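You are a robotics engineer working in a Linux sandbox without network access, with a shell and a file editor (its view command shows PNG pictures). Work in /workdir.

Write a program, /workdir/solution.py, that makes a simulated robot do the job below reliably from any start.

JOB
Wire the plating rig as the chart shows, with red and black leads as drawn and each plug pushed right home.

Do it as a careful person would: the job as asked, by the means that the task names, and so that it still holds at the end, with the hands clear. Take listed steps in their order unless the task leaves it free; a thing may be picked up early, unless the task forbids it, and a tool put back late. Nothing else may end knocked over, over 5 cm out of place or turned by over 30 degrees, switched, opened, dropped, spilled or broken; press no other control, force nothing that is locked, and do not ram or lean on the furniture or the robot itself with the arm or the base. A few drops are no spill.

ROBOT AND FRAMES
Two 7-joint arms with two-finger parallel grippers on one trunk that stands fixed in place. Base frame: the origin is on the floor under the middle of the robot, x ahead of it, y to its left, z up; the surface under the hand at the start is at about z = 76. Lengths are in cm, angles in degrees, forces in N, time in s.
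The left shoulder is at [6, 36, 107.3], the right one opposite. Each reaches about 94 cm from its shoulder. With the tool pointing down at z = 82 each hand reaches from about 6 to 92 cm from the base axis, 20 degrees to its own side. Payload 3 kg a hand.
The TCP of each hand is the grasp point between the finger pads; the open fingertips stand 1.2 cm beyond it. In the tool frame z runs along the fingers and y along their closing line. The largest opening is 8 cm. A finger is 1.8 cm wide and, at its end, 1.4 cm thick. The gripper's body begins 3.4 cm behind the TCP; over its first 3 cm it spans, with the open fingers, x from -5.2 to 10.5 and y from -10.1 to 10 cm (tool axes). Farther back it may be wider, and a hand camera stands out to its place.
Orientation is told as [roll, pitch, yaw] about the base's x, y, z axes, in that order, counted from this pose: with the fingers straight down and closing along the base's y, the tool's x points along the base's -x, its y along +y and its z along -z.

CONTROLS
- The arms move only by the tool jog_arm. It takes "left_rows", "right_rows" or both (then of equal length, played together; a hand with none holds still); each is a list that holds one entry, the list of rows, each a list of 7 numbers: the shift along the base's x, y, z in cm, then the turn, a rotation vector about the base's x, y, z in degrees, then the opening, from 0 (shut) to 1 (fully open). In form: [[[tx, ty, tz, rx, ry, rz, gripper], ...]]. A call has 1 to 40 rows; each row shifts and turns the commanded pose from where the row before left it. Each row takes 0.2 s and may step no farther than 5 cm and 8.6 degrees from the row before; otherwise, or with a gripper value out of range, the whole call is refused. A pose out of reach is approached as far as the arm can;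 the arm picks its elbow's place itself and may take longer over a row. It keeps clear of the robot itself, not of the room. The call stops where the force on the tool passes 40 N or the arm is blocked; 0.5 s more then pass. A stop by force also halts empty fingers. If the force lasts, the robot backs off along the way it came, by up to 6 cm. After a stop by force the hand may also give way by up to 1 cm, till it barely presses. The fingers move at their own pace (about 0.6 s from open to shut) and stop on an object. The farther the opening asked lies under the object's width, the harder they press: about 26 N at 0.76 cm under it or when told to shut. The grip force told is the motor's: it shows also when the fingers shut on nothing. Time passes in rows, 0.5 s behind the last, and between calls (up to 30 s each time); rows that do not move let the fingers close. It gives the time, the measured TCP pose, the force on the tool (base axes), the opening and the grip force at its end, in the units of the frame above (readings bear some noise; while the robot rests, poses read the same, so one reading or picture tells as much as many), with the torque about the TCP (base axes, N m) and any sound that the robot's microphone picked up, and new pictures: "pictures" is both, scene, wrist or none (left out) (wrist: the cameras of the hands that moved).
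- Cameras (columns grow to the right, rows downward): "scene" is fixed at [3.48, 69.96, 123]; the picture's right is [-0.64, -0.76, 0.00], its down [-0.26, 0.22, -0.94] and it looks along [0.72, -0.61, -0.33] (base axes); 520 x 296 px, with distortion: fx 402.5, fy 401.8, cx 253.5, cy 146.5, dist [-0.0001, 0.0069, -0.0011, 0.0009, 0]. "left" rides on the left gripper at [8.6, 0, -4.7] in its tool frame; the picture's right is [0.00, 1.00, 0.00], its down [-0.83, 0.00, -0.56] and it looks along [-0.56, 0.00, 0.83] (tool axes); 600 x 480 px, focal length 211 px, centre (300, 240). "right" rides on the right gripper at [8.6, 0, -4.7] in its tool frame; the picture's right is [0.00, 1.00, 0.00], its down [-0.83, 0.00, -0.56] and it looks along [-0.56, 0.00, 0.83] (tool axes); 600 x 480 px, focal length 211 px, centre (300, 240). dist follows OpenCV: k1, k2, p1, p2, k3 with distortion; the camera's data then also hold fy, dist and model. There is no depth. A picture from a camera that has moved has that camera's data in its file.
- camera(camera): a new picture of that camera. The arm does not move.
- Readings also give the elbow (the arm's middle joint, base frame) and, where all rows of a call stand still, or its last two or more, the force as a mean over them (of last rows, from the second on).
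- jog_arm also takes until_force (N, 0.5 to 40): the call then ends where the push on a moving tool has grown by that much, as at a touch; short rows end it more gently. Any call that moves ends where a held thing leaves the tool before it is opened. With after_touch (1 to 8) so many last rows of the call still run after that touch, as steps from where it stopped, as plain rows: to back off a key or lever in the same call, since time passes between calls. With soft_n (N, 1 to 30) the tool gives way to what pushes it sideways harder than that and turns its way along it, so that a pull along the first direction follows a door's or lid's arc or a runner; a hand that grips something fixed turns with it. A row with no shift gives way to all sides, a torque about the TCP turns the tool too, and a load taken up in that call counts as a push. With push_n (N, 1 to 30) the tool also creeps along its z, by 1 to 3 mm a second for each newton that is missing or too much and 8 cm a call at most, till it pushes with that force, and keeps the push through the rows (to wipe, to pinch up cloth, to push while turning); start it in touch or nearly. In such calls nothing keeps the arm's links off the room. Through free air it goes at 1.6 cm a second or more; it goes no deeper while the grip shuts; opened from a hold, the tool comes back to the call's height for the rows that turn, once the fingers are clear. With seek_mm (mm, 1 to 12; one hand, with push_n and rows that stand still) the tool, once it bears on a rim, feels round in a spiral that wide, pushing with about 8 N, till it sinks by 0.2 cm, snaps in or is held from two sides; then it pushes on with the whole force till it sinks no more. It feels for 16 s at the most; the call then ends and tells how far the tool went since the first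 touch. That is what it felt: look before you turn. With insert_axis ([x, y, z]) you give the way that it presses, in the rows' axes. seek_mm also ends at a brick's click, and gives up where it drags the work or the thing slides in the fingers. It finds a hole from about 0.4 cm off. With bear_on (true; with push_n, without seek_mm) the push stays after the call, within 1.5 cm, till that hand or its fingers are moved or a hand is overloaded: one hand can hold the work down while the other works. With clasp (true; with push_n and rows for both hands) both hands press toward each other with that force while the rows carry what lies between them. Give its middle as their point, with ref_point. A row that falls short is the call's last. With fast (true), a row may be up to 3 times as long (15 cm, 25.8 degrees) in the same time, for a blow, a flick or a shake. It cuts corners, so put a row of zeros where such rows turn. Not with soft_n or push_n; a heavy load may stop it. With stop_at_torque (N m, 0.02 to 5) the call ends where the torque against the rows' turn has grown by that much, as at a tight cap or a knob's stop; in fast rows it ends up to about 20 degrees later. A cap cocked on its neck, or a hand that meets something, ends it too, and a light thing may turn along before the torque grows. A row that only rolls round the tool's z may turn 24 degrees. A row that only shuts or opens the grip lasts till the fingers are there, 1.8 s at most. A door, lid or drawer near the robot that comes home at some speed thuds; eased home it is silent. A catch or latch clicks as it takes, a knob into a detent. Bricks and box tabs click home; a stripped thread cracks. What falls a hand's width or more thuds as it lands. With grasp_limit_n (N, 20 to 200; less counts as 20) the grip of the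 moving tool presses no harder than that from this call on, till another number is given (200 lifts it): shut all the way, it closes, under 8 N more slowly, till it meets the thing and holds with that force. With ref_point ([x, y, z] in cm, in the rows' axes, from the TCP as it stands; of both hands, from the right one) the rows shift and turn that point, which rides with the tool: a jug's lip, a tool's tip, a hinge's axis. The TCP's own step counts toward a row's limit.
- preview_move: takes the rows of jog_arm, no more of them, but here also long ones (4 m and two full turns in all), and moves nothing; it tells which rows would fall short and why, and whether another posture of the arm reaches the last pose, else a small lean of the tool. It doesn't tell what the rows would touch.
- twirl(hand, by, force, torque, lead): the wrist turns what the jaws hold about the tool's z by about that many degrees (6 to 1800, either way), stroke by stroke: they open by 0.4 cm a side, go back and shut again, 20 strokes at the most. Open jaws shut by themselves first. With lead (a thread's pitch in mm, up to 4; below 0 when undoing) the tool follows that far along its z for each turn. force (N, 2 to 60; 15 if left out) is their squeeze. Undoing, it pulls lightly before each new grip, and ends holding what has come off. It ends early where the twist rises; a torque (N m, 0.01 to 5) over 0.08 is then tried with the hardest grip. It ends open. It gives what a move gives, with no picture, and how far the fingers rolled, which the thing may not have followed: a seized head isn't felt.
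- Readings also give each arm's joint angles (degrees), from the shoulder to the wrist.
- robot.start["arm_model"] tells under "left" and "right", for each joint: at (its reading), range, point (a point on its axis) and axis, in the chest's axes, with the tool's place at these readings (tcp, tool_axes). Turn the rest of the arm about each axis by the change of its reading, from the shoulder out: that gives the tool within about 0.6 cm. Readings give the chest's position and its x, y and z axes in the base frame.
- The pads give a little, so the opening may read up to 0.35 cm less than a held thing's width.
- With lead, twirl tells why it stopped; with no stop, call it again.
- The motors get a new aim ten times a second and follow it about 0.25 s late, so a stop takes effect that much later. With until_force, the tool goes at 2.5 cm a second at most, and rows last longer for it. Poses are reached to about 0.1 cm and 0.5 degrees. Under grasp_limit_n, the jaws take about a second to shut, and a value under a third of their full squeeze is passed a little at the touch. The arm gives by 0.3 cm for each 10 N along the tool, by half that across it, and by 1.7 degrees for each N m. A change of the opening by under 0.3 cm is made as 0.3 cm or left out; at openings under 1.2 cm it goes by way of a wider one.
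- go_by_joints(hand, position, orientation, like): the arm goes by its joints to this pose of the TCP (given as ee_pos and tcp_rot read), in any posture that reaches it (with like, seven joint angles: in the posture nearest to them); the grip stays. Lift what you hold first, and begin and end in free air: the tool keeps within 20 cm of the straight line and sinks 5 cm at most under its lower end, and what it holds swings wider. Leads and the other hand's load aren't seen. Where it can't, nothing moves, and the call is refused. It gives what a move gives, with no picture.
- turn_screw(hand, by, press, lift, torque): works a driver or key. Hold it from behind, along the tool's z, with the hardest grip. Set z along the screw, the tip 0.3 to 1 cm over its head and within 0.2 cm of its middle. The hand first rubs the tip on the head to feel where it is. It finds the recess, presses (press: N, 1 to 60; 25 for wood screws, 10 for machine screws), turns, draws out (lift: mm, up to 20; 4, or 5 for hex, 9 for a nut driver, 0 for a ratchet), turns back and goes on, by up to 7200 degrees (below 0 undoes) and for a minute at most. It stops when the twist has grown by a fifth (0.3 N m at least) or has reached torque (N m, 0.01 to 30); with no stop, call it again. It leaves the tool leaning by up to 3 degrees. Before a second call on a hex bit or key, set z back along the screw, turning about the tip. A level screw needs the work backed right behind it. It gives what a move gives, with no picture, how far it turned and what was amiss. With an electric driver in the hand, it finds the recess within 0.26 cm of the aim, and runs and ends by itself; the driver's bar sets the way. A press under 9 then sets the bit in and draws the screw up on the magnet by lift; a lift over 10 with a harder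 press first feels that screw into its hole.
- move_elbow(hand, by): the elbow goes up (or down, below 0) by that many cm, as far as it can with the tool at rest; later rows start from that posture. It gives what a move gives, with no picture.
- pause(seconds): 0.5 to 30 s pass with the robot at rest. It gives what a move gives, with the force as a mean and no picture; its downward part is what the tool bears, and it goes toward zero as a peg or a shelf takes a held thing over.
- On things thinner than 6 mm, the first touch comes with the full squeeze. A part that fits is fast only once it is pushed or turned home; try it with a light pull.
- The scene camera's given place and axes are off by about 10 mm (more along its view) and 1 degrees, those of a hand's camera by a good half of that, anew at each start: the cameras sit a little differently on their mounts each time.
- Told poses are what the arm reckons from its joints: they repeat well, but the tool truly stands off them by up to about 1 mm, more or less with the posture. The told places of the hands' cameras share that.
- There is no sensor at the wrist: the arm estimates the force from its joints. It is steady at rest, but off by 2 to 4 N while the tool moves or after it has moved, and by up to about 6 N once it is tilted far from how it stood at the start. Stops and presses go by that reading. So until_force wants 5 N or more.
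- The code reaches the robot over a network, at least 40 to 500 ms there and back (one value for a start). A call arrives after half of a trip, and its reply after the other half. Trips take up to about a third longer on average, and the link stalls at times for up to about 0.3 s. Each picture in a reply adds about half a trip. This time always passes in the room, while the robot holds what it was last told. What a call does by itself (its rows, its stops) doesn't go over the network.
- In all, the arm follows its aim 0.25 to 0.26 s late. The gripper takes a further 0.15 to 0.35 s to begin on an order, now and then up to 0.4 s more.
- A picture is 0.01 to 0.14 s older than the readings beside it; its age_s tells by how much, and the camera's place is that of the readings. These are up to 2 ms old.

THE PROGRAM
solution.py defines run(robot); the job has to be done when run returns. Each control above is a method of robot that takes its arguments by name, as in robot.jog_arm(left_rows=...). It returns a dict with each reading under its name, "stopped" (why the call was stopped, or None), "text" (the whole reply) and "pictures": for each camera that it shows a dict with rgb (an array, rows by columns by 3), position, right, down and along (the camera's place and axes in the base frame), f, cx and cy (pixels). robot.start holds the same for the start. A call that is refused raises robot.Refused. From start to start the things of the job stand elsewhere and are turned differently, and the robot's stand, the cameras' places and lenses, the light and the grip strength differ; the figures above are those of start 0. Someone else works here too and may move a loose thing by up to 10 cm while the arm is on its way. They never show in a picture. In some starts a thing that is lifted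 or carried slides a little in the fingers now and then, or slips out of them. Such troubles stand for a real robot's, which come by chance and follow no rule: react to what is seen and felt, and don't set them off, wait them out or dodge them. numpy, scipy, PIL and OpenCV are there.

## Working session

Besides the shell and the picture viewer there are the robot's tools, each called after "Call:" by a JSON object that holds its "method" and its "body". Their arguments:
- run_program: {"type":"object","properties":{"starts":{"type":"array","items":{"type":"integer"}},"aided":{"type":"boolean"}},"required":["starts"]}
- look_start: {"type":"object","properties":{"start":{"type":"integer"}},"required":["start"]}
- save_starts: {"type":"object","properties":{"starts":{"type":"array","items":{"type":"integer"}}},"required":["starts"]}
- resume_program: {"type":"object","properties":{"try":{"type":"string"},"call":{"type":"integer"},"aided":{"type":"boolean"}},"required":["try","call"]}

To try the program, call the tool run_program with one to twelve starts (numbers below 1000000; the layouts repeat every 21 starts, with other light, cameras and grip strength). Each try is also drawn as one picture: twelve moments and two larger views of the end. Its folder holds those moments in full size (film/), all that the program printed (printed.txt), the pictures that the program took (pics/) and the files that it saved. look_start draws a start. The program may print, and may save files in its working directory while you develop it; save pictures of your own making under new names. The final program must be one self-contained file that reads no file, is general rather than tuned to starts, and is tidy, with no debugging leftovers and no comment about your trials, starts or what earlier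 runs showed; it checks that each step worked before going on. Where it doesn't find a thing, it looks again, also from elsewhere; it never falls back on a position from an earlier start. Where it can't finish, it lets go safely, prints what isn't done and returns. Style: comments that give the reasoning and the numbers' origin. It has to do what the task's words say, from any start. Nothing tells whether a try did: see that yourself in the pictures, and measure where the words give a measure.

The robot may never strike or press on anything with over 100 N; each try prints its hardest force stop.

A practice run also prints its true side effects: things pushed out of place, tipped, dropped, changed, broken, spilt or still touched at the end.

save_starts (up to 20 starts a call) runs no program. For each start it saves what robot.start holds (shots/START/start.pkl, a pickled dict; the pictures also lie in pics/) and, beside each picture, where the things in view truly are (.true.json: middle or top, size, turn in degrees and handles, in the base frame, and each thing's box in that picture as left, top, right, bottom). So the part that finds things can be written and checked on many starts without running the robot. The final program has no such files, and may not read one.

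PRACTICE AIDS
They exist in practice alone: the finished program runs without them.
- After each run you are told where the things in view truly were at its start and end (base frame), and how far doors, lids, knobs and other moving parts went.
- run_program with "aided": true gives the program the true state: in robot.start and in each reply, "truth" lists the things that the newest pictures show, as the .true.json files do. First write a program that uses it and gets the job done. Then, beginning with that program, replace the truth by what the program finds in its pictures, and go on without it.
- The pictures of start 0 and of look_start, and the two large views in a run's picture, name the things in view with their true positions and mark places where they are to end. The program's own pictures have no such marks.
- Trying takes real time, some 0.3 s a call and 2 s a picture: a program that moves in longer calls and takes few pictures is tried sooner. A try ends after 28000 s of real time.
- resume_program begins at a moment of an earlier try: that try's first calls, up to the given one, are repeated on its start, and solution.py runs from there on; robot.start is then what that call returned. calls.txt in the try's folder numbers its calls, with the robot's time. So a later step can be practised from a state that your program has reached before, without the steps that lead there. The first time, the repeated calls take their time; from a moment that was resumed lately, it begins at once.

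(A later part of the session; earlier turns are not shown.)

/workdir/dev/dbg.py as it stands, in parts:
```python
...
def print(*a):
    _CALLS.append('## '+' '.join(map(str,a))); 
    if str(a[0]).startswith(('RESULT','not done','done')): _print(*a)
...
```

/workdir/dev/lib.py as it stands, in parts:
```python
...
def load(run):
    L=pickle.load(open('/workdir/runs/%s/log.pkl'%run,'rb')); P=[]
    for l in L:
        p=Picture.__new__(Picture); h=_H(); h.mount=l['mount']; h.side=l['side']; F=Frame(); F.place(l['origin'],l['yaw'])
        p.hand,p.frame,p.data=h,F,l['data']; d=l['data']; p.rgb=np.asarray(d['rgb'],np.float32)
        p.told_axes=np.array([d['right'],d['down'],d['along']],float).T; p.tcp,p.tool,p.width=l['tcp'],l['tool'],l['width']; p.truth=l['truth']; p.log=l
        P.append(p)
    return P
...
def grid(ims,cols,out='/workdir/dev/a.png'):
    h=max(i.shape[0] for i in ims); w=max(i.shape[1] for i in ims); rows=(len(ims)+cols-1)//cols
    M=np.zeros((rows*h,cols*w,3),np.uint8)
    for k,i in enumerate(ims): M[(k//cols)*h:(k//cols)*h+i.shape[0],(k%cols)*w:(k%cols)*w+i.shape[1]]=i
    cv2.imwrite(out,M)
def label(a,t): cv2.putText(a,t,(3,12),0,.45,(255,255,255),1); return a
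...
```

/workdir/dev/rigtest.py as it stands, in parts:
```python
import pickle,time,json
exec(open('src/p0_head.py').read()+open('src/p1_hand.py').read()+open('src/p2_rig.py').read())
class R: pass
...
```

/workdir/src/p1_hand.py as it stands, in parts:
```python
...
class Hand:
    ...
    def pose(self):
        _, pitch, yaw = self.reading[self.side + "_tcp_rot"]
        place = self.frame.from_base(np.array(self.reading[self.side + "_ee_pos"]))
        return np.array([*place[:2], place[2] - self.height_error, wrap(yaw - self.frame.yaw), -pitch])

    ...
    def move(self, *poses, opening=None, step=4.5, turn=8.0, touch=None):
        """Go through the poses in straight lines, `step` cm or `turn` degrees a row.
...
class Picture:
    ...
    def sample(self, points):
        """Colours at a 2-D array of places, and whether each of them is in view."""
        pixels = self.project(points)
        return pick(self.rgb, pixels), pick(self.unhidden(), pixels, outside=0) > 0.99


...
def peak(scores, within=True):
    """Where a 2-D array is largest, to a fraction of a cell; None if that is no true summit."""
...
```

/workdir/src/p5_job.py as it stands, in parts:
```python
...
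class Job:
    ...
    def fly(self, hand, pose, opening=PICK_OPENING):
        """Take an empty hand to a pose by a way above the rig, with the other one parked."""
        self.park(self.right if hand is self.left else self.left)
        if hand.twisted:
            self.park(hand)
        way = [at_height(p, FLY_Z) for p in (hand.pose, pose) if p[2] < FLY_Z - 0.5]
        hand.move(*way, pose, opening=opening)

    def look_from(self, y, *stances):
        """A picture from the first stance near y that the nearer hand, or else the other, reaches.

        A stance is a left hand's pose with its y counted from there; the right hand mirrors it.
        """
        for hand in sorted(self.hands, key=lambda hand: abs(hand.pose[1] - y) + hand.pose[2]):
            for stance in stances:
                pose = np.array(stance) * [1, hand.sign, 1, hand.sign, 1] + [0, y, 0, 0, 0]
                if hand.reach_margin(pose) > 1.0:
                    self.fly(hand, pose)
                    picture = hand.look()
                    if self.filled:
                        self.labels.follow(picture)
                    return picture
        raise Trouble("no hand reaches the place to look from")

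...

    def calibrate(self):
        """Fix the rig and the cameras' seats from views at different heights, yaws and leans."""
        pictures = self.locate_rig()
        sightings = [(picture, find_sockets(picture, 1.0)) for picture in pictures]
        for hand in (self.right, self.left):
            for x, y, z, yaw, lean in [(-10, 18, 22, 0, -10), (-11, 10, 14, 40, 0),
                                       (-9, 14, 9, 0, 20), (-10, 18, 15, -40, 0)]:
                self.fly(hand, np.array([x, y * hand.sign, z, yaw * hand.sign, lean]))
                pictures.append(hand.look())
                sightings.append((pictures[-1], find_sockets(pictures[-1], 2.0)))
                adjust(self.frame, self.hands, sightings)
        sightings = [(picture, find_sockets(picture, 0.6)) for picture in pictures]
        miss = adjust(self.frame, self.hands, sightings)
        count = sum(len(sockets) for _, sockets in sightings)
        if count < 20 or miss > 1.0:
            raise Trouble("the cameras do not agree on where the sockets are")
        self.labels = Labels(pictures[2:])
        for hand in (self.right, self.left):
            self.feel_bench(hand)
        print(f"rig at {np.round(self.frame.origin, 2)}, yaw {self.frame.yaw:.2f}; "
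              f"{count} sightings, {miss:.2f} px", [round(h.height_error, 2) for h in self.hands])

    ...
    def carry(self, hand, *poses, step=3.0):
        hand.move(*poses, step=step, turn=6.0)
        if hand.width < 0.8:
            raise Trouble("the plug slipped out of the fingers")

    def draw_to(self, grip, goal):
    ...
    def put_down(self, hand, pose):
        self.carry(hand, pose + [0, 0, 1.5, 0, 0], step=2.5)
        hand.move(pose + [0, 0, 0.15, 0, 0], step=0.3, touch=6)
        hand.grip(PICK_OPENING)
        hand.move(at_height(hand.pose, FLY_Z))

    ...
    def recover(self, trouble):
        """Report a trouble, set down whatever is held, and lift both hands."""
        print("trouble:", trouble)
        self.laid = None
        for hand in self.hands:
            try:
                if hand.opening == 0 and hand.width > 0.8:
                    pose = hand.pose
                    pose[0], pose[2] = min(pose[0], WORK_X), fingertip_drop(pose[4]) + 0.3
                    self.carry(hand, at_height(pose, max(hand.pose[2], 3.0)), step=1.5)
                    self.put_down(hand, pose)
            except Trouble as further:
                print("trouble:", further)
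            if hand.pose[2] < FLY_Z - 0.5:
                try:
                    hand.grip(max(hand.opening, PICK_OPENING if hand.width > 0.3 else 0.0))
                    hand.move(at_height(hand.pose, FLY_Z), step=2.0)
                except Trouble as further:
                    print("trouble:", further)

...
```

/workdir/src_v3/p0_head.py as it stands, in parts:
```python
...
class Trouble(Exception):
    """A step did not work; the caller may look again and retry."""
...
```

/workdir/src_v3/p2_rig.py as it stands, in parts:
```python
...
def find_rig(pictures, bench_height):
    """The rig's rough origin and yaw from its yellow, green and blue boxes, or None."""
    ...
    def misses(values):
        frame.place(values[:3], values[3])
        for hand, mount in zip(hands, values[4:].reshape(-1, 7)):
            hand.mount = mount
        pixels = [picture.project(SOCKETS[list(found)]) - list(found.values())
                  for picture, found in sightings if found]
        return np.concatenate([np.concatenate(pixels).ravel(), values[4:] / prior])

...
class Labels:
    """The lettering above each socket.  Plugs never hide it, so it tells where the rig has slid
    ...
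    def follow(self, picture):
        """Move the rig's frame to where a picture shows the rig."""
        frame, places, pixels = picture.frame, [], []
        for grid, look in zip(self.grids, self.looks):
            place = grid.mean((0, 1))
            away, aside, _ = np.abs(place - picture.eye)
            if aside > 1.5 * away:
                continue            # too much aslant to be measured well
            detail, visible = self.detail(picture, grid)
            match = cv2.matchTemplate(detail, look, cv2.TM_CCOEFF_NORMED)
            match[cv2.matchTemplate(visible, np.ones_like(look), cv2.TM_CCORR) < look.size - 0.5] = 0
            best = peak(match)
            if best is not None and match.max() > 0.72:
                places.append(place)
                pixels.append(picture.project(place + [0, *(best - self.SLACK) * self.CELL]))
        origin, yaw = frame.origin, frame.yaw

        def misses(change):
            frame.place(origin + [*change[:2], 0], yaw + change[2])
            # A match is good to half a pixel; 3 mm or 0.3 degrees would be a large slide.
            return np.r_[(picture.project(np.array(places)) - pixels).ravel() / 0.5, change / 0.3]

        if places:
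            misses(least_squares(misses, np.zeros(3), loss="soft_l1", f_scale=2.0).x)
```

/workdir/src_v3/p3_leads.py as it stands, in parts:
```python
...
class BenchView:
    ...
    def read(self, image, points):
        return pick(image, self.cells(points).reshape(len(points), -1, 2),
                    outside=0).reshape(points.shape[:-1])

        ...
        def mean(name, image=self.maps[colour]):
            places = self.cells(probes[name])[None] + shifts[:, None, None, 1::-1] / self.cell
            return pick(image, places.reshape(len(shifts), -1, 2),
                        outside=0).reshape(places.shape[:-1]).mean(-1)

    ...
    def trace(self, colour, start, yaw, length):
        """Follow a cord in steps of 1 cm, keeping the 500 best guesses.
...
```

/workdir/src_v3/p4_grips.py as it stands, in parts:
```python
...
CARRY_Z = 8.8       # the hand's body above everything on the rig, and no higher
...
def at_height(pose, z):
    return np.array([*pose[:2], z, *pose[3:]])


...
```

View /workdir/runs/025_start18/film.png

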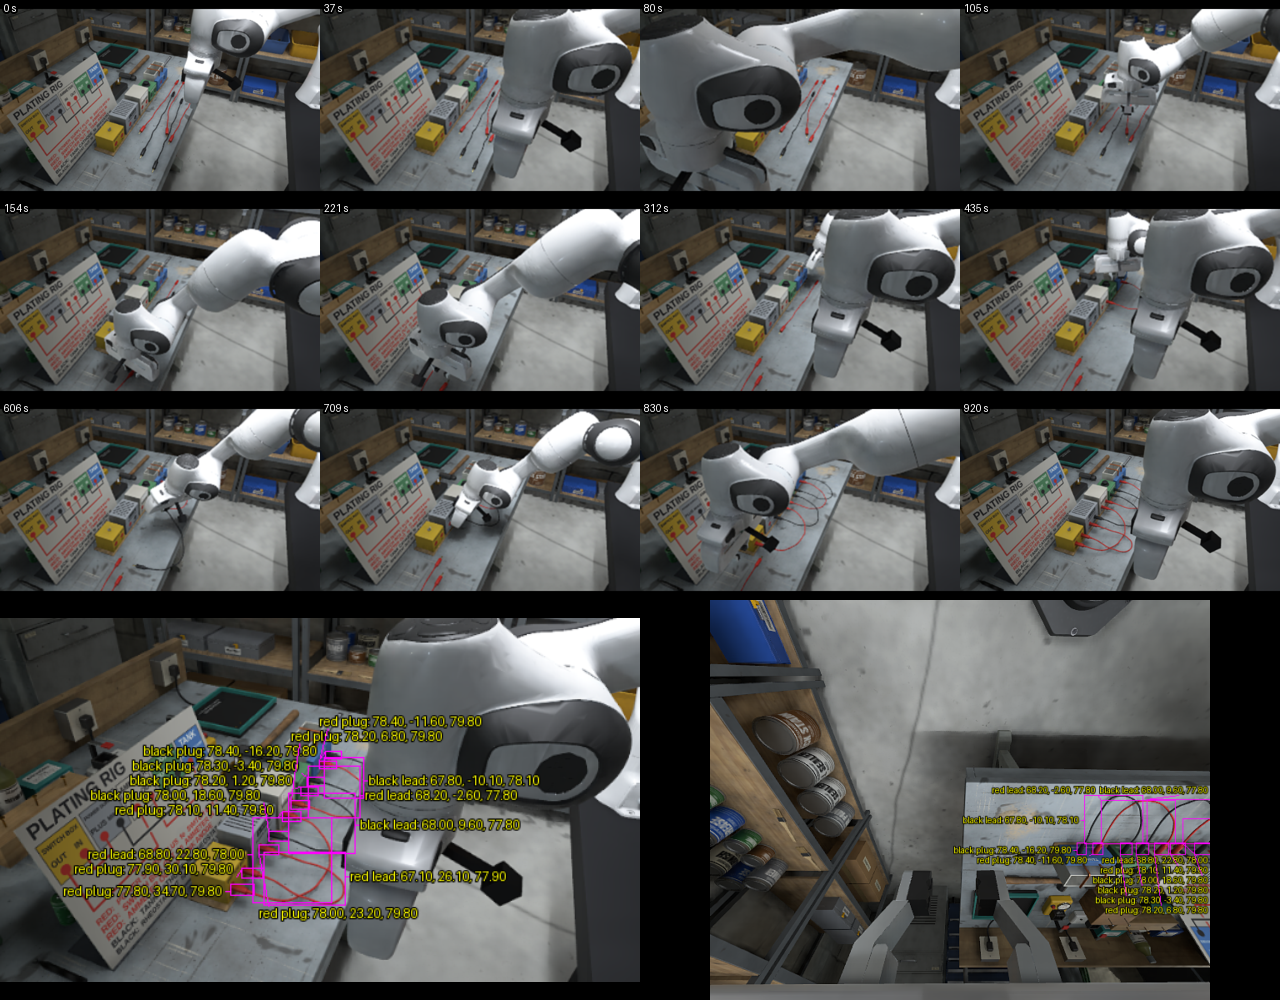

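```bash
cd /workdir && cat dev/lib.py && python3 - <<'E'
import pickle,numpy as np
for r in ('025_start8','025_start10','025_start15'):
    L=pickle.load(open('runs/%s/log.pkl'%r,'rb'))
    print(r); last=None; out=[]
    for k,l in enumerate(L[8:],8):
        cur=(*np.round(l['origin'][:2],2),round(l['yaw'],2))
        if cur!=last: out.append('#%d(%s y%.0f z%.0f) %.2f %.2f %.2f'%(k-1,L[k-1]['side'][0],L[k-1]['tcp'][1]-l['origin'][1],L[k-1]['tcp'][2]-76,*cur))
        last=cur
    print(' | '.join(out))
E
```

```text
import pickle,time,json,sys,glob
exec(''.join(open(f).read() for f in sorted(glob.glob('/workdir/src/p*.py'))))
class _H: pass
def load(run):
    L=pickle.load(open('/workdir/runs/%s/log.pkl'%run,'rb')); P=[]
    for l in L:
        p=Picture.__new__(Picture); h=_H(); h.mount=l['mount']; h.side=l['side']; F=Frame(); F.place(l['origin'],l['yaw'])
        p.hand,p.frame,p.data=h,F,l['data']; d=l['data']; p.rgb=np.asarray(d['rgb'],np.float32)
        p.told_axes=np.array([d['right'],d['down'],d['along']],float).T; p.tcp,p.tool,p.width=l['tcp'],l['tool'],l['width']; p.truth=l['truth']; p.log=l
        P.append(p)
    return P
def flat(p,bounds=None,cell=.125,det=True,filled=()):
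    e=p.eye
    if bounds is None: bounds=((-22,4),(e[1]-40,e[1]+40))
    v=BenchView(p,bounds,cell); a=np.clip(v.rgb*140/np.median(v.rgb[v.visible>0]),0,255).astype(np.uint8)[::-1,::-1,::-1].copy()
    H,W=a.shape[:2]
    def px(q): c=v.cells(np.array(q,float)); return (int(W-1-c[0]),int(H-1-c[1]))
    if det:
        for q in v.plugs(filled):
            cv2.line(a,px(q.at(3.2)),px(q.at(5)),(0,255,0),1); cv2.putText(a,'%.2f'%q.score,tuple(np.array(px(q.middle))+[-12,-7]),0,.35,(0,255,255),1)
    for y in range(-40,100,10):
        c=px([bounds[0][0]+.3,y,.4]); cv2.putText(a,str(y),(c[0]-6,c[1]),0,.35,(255,255,0),1)
    return a,v
def grid(ims,cols,out='/workdir/dev/a.png'):
    h=max(i.shape[0] for i in ims); w=max(i.shape[1] for i in ims); rows=(len(ims)+cols-1)//cols
    M=np.zeros((rows*h,cols*w,3),np.uint8)
    for k,i in enumerate(ims): M[(k//cols)*h:(k//cols)*h+i.shape[0],(k%cols)*w:(k%cols)*w+i.shape[1]]=i
    cv2.imwrite(out,M)
def label(a,t): cv2.putText(a,t,(3,12),0,.45,(255,255,255),1); return a
def true_plugs(p):
    out=[]; T=p.truth or []
    for t in T:
        if t['name'].endswith('plug'):
            c=np.array(t['centre']); yaw=None
            ends={tuple(e) for u in T if u['name']==t['name'].split()[0]+' lead' for e in u['corners'] if abs(np.linalg.norm(np.array(e)-c)-2.7)<.2}
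            if len(ends)==1: d=c-np.array(list(ends)[0]); yaw=np.degrees(np.arctan2(d[1],d[0]))-p.frame.yaw
            out.append((t['name'].split()[0],p.frame.from_base(c),yaw))
    return out
def start_pics(i):
    class R: pass
    r=R(); r.start=pickle.load(open('/workdir/shots/%d/start.pkl'%i,'rb'))
    F=Frame(); H=[Hand(r,s,F) for s in('left','right')]
    P=[Picture(h,r.start['pictures'][h.side]) for h in H]
    F.place(*find_rig(P,76))
    for s in (4,2,1): adjust(F,H,[(p,find_sockets(p,s)) for p in P])
    T=[t for c in ['scene','left','right'] for t in json.load(open('/workdir/shots/%d/pics/000_%s.true.json'%(i,c)))['things']]
    for p in P: p.truth=list({tuple(t['centre']):t for t in T}.values())
    return P
025_start8
#7(l y18 z15) 73.97 3.18 0.23 | #35(l y-12 z13) 73.96 3.18 0.15 | #36(l y-2 z22) 73.90 3.19 0.27 | #37(l y-2 z22) 73.88 3.14 0.23 | #39(r y-9 z13) 73.99 3.18 0.32 | #40(r y-1 z13) 74.10 3.16 0.25 | #41(r y-9 z13) 73.97 3.16 0.35 | #42(l y6 z13) 74.30 3.52 2.68 | #43(l y-1 z13) 73.90 3.13 0.45 | #44(l y6 z13) 74.21 3.37 3.77 | #45(r y-9 z13) 74.10 3.16 3.75 | #46(l y44 z22) 75.22 3.28 3.52 | #47(l y14 z22) 74.75 3.09 2.70 | #49(l y-14 z22) 73.97 3.23 0.75 | #51(r y-13 z22) 73.96 3.16 0.48 | #53(r y-31 z13) 73.91 3.08 0.46 | #54(r y-6 z22) 74.08 3.17 0.24 | #56(r y-19 z13) 73.98 3.13 0.32 | #57(l y45 z22) 74.11 3.05 0.28 | #58(l y14 z22) 74.00 3.07 0.33 | #60(l y0 z13) 74.00 3.20 0.36 | #61(l y11 z22) 74.01 3.14 0.38 | #63(l y18 z13) 74.11 3.11 0.35 | #64(l y45 z22) 74.14 3.09 0.34 | #65(l y14 z22) 74.02 3.07 0.31 | #67(l y11 z13) 74.07 3.18 0.19 | #68(l y21 z22) 74.07 3.13 0.37 | #70(l y34 z13) 74.14 3.16 0.32 | #71(l y45 z22) 74.16 3.13 0.32 | #72(l y14 z22) 74.01 3.09 0.30 | #74(l y22 z13) 74.20 3.12 0.41 | #75(l y33 z22) 74.16 3.00 0.36 |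 #77(l y29 z13) 74.13 3.21 0.36 | #78(l y34 z13) 74.14 3.13 0.32 | #79(l y30 z13) 74.13 3.11 0.32 | #80(l y23 z13) 74.13 3.01 0.42 | #81(l y18 z13) 74.12 3.02 0.40 | #82(l y10 z13) 74.06 3.16 0.17 | #83(l y7 z13) 74.00 3.12 0.17 | #84(l y0 z13) 73.99 3.16 0.27 | #85(l y-4 z13) 73.96 3.14 0.31 | #86(l y-12 z13) 73.95 3.16 0.22
025_start10
#7(l y18 z15) 79.00 3.03 -0.09 | #39(r y-31 z13) 78.98 2.97 -0.10 | #40(r y-6 z22) 78.99 3.08 -0.13 | #42(r y-19 z13) 79.01 2.98 -0.09 | #43(l y45 z22) 78.94 3.04 -0.02 | #44(l y14 z22) 78.95 2.97 0.04 | #46(l y-5 z22) 78.94 3.02 0.00 | #48(r y-27 z13) 79.04 2.99 -0.02 | #49(r y-20 z13) 79.09 3.13 -0.21 | #50(r y-27 z13) 79.10 2.96 -0.22 | #51(r y-27 z13) 79.13 2.98 -0.24 | #52(r y-2 z22) 79.07 3.08 -0.06 | #54(r y-9 z13) 79.03 3.03 0.00 | #55(l y45 z22) 79.01 3.05 0.05 | #56(l y14 z22) 79.03 3.00 0.09 | #58(l y0 z13) 78.92 3.05 0.00 | #59(l y-2 z13) 78.91 3.04 -0.02 | #60(l y-7 z13) 78.97 3.03 -0.22 | #61(l y0 z13) 78.86 3.07 -0.18 | #62(l y11 z22) 79.03 2.98 0.06 | #64(l y18 z13) 78.94 3.04 0.07 | #65(l y45 z22) 79.05 3.11 0.06 | #66(l y14 z22) 79.05 3.00 0.10 | #68(l y11 z13) 78.86 3.06 -0.07 | #69(l y21 z22) 79.05 3.03 0.10 | #71(l y34 z13) 78.93 3.12 0.11 | #72(l y45 z22) 79.11 3.01 0.08 | #73(l y14 z22) 79.01 2.95 0.09 | #75(l y22 z13) 78.98 3.07 0.17 | #76(l y33 z22) 79.08 3.01 0.16 | #78(l y29 z13) 78.98 3.03 0.19 | #79(l y34 z13) 78.98 3.04 0.15 | #80(l y30 z13) 78.99 3.05 0.14 | #81(l y23 z13) 78.98 3.00 0.13 | #82(l y18 z13) 78.95 2.99 0.11 | #83(l y11 z13) 78.94 3.04 -0.03 | #84(l y6 z13) 78.95 3.05 -0.04 | #85(l y1 z13) 78.94 3.00 -0.01 | #86(l y-2 z13) 78.94 3.06 -0.01 | #87(l y-4 z13) 78.95 3.05 0.01 | #88(r y-27 z13) 79.05 3.00 -0.02
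025_start15
#7(l y18 z15) 79.02 -1.88 0.03 | #34(r y-27 z13) 79.06 -1.93 0.02 | #35(r y-2 z22) 79.03 -1.87 -0.00 | #36(r y-2 z22) 79.00 -1.87 0.03 | #38(r y-8 z13) 79.05 -1.93 0.10 | #39(l y45 z22) 79.07 -1.94 0.11 | #40(l y14 z22) 78.96 -1.88 0.16 | #42(l y-13 z22) 78.96 -1.85 0.14 | #44(r y-31 z13) 79.00 -1.97 0.15 | #45(r y-6 z22) 79.04 -1.89 0.06 | #47(r y-19 z13) 79.06 -1.89 0.05 | #48(l y45 z22) 79.05 -1.91 0.08 | #49(l y14 z22) 79.03 -1.88 0.12 | #51(l y1 z13) 78.98 -1.90 0.25 | #52(l y11 z22) 79.02 -1.88 0.14 | #54(l y18 z13) 79.02 -1.88 0.10 | #55(l y45 z22) 79.06 -1.90 0.11 | #56(l y14 z22) 79.08 -1.89 0.07 | #59(l y11 z13) 79.01 -1.89 0.04 | #60(l y21 z22) 79.08 -1.89 0.16 | #62(l y34 z13) 79.09 -1.94 0.15 | #63(l y45 z22) 79.12 -1.94 0.15 | #64(l y14 z22) 79.09 -1.88 0.12 | #66(l y23 z13) 79.11 -1.94 0.23 | #67(l y33 z22) 79.13 -1.92 0.20 | #69(l y30 z13) 79.15 -1.91 0.19 | #70(l y22 z13) 79.19 -1.94 0.09 | #71(l y30 z13) 79.12 -1.91 0.12 | #72(l y30 z13) 79.11 -1.92 0.12 | #73(l y34 z13) 79.11 -1.93 0.11 | #74(l y29 z13) 79.13 -1.91 0.11 | #75(l y23 z13) 79.12 -1.94 0.15 | #76(l y18 z13) 79.11 -1.90 0.12 | #77(l y11 z13) 79.07 -1.88 0.02 | #78(l y6 z13) 79.32 -1.63 4.41 | #79(l y-2 z13) 79.19 -1.87 0.76 | #80(l y6 z13) 79.40 -1.57 3.64 | #81(r y-8 z13) 79.23 -1.87 3.60 | #82(r y-2 z13) 79.09 -1.93 0.44 | #83(r y-8 z13) 79.13 -1.98 0.36 | #84(r y-14 z13) 79.09 -1.91 0.35 | #85(r y-19 z13) 79.13 -1.95 0.11 | #86(r y-27 z13) 79.09 -1.90 0.07
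```

```bash
cd /workdir && cat > dev/lab.py <<'E'
exec(open('/workdir/dev/lib.py').read())
def labels_of(P):
    cal=P[:8]
    for p in cal:
        p.frame.place(P[8].log['origin'],P[8].log['yaw'])
        p.hand.mount=[q for q in P if q.hand.side==p.hand.side][-1].hand.mount
    return Labels(cal)
if __name__=='__main__':
    ims=[]
    for arg in sys.argv[1:]:
        run,ks=arg.split(':'); P=load(run); L=labels_of(P)
        for k in map(int,ks.split(',')):
            p=P[k]; p.frame.place(P[8].log['origin'],P[8].log['yaw']); out=[]
            for j,(grid_,look) in enumerate(zip(L.grids,L.looks)):
                place=grid_.mean((0,1)); away,aside,_=np.abs(place-p.eye)
                if aside>1.5*away: continue
                detail,visible=L.detail(p,grid_)
                m=cv2.matchTemplate(detail,look,cv2.TM_CCOEFF_NORMED)
                m[cv2.matchTemplate(visible,np.ones_like(look),cv2.TM_CCORR)<look.size-.5]=0
                b=peak(m)
                out.append((j,round(float(m.max()),2),None if b is None else np.round((b-L.SLACK)*L.CELL,2).tolist()))
                rgb,_=p.sample(grid_); a=np.uint8(np.clip(rgb*1.3,0,255))[::-1,:,::-1].transpose(1,0,2)[::-1].copy()
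                t=np.uint8(np.clip(look/look.std()*50+128,0,255))[::-1].T[::-1]; t=cv2.cvtColor(np.ascontiguousarray(t),cv2.COLOR_GRAY2BGR)
                a=cv2.resize(a,None,fx=2,fy=2); t=cv2.resize(t,None,fx=2,fy=2)
                ims.append(label(np.vstack([a,np.pad(t,((0,0),(44,a.shape[1]-44-t.shape[1]),(0,0)))]),'#%d s%d'%(k,j)))
            print(run,k,np.round(p.eye,1),out)
    grid(ims,4)
E
python3 dev/lab.py 025_start8:42,44,45 025_start15:78,80,81
```

```text
025_start8 42 [-6.7 -1.7 18.6] [(4, 0.99, [0.02, 0.06]), (5, 0.98, [0.01, 0.05]), (6, 0.77, [1.16, 1.52]), (7, 0.0, None)]
025_start8 44 [-6.9 -1.7 18.7] [(4, 0.98, [-0.01, 0.04]), (5, 0.97, [-0.02, 0.03]), (6, 0.79, [0.95, 1.48]), (7, 0.0, None)]
025_start8 45 [-6.3 -2.1 17. ] [(4, 0.98, [-0.05, 0.05]), (5, 0.96, [-0.04, 0.04]), (6, 0.96, [-0.01, 0.05]), (7, 0.95, [-0.01, 0.11])]
025_start15 78 [-6.9 -1.9 17.8] [(4, 0.98, [-0.01, 0.06]), (5, 0.98, [0.0, 0.06]), (6, 0.77, [1.0, 1.48]), (7, 0.0, None)]
025_start15 80 [-6.8 -2.1 17.9] [(4, 0.97, [-0.04, 0.1]), (5, 0.97, [-0.02, 0.1]), (6, 0.73, [1.16, 1.53]), (7, 0.0, None)]
025_start15 81 [-5.6 -1.9 17.1] [(4, 0.98, [-0.09, 0.23]), (5, 0.97, [-0.02, 0.22]), (6, 0.95, [0.11, 0.22])]
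```

View /workdir/dev/a.png

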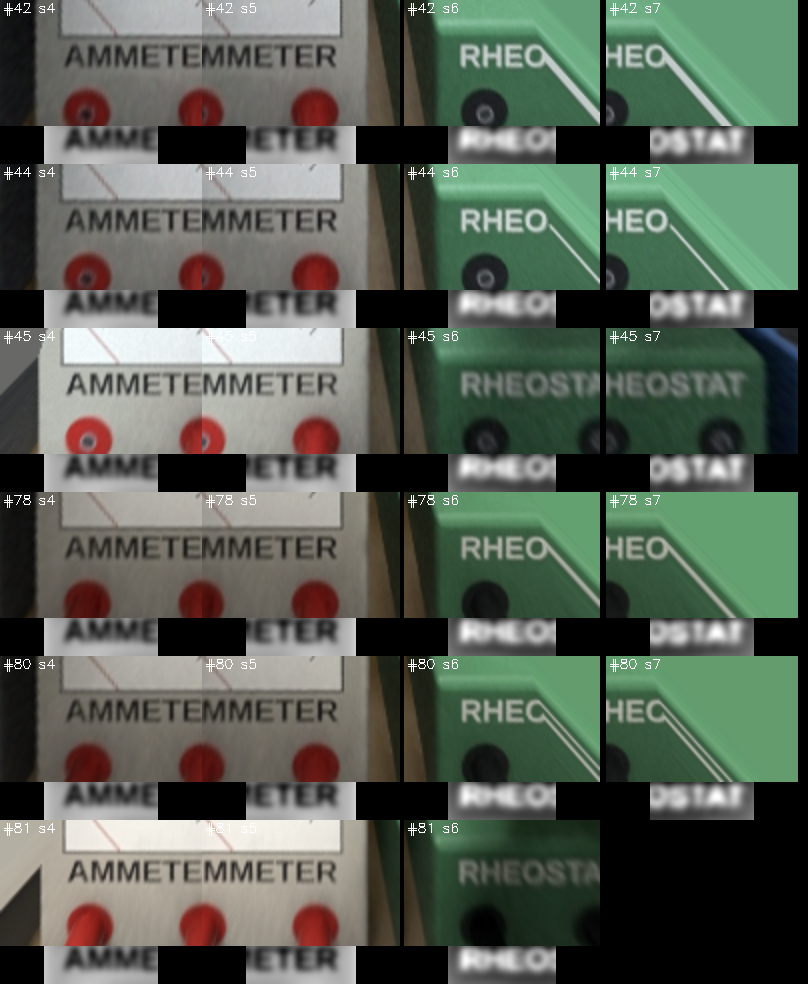

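```bash
cd /workdir && cat > dev/lab2.py <<'E'
__name__='x'
exec(open('/workdir/dev/lab.py').read())
rows=[]
for d in sorted(glob.glob('/workdir/runs/025_*')+glob.glob('/workdir/runs/022_start[126]*')):
    run=d.split('/')[-1]; P=load(run); L=labels_of(P); good=(P[8].log['origin'],P[8].log['yaw'])
    for k,p in enumerate(P[8:],8):
        z=p.tcp[2]-76
        if abs(z-12.5)<.25: continue
        if abs(p.log['yaw']-good[1])>1.2 and abs(P[-1].log['yaw']-good[1])<1.0: p.frame.place(*good)
        n=0
        for j,(grid_,look) in enumerate(zip(L.grids,L.looks)):
            place=grid_.mean((0,1)); away,aside,_=np.abs(place-p.eye)
            if aside>1.5*away: continue
            detail,visible=L.detail(p,grid_)
            m=cv2.matchTemplate(detail,look,cv2.TM_CCOEFF_NORMED)
            m[cv2.matchTemplate(visible,np.ones_like(look),cv2.TM_CCORR)<look.size-.5]=0
            b=peak(m)
            rows.append((z>20,m.max(),-1 if b is None else np.abs((b-L.SLACK)*L.CELL).max(),m[L.SLACK,L.SLACK]!=0,j))
R=np.array(rows,float)
for far in (0,1):
  for cen in (1,0):
    S=R[(R[:,0]==far)&(R[:,3]==cen)]
    ok=(S[:,2]>=0)&(S[:,2]<.75)
    print('far',far,'centre visible',cen,len(S),'near shift',ok.sum(),np.round(np.percentile(S[ok,1],[0,1,5,20,50]),2) if ok.any() else '','large shift',(S[:,2]>=.75).sum(),np.round(np.sort(S[S[:,2]>=.75,1])[-12:],2),'none',(S[:,2]<0).sum())
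E
python3 dev/lab2.py
```

```text
far 0 centre visible 1 692 near shift 675 [0.81 0.85 0.9  0.93 0.96] large shift 13 [0.81 0.82 0.83 0.85 0.85 0.88 0.9  0.91 0.92 0.92 0.94 0.95] none 4
far 0 centre visible 0 282 near shift 30 [0.57 0.57 0.59 0.71 0.79] large shift 66 [0.66 0.68 0.68 0.68 0.69 0.7  0.73 0.74 0.77 0.78 0.79 0.8 ] none 186
far 1 centre visible 1 1839 near shift 1809 [0.75 0.86 0.91 0.94 0.96] large shift 24 [0.91 0.93 0.93 0.94 0.94 0.94 0.95 0.95 0.95 0.95 0.96 0.96] none 6
far 1 centre visible 0 0 near shift 0  large shift 0 [] none 0
```

```bash
cd /workdir && python3 - <<'E'
p='src/p2_rig.py'; s=open(p).read()
s=s.replace('''        """Move the rig's frame to where a picture shows the rig."""
        frame, places, pixels = picture.frame, [], []
''','''        """Move the rig's frame to where a picture shows the rig; False if it is far from there."""
        frame, places, pixels, in_view = picture.frame, [], [], 0
''')
s=s.replace('''            best = peak(match)
            if best is not None and match.max() > 0.72:
''','''            if not match[self.SLACK, self.SLACK]:
                continue            # hidden, so that anything found would be something else
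            in_view += 1
            best = peak(match)
            if best is not None and match.max() > 0.8:      # true matches give 0.85 to 0.99
''')
s=s.replace('''        if places:
            misses(least_squares(misses, np.zeros(3), loss="soft_l1", f_scale=2.0).x)
''','''        if in_view >= 4 and len(places) < in_view / 3:
            return False
        if places:
            misses(least_squares(misses, np.zeros(3), loss="soft_l1", f_scale=2.0).x)
        return True
''')
open(p,'w').write(s)

p='src/p5_job.py'; s=open(p).read()
s=s.replace('''                    if self.filled:
                        self.labels.follow(picture)
                    return picture
''','''                    if not self.labels.follow(picture):
                        self.locate_rig_again()
                        raise Trouble("the rig was not where it had been")
                    return picture
''')
s=s.replace('''    def calibrate(self):''','''    def locate_rig_again(self):
        """Find a rig that has been moved; its sockets may be full by now, so go by the lettering."""
        pictures = []
        for hand in self.hands:
            self.fly(hand, np.array([-18.0, 14.0 * hand.sign, 27.0, 0, 0]))
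            pictures.append(hand.look())
        found = find_rig(pictures, self.frame.origin[2])
        if found:
            self.frame.place(*found)
            for picture in 3 * pictures:
                self.labels.follow(picture)

    def calibrate(self):''')
s=s.replace('''        hand.move(*poses, step=step, turn=6.0)
        if hand.width < 0.8:
            raise Trouble("the plug slipped out of the fingers")
''','''        """Move a held plug.  Once cords hang on the rig, stop at a pull well under what drags it."""
        caught = hand.move(*poses, step=step, turn=6.0, touch=14 if self.filled else None)
        if hand.width < 0.8:
            raise Trouble("the plug slipped out of the fingers")
        if caught:
            raise Trouble("the lead is caught on something")
''')
s=s.replace('''                    self.carry(hand, at_height(pose, max(hand.pose[2], 3.0)), step=1.5)
                    self.put_down(hand, pose)
''','''                    # A lead that is caught goes slack as it is lowered.
                    self.carry(hand, at_height(hand.pose, np.clip(hand.pose[2], 3.0, CARRY_Z)), step=1.5)
                    self.carry(hand, at_height(pose, hand.pose[2]), step=1.5)
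                    self.put_down(hand, pose)
''')
open(p,'w').write(s)
E
dev/mk.sh dev/dbg.py; cat > dev/sumr.py <<'E'
import sys,glob,re
for d in sorted(glob.glob('/workdir/runs/%s*'%sys.argv[1])):
    try: T=open(d+'/trace.txt').read().split('\n')
    except: continue
    print(d.split('/')[-1])
    for k,l in enumerate(T):
        if l.startswith('## trouble') or 'thud' in l or 'passed its' in l or 'left the' in l or 'blocked' in l: print('   ',k+1,l[:200])
E
```

```text
(no output)
```

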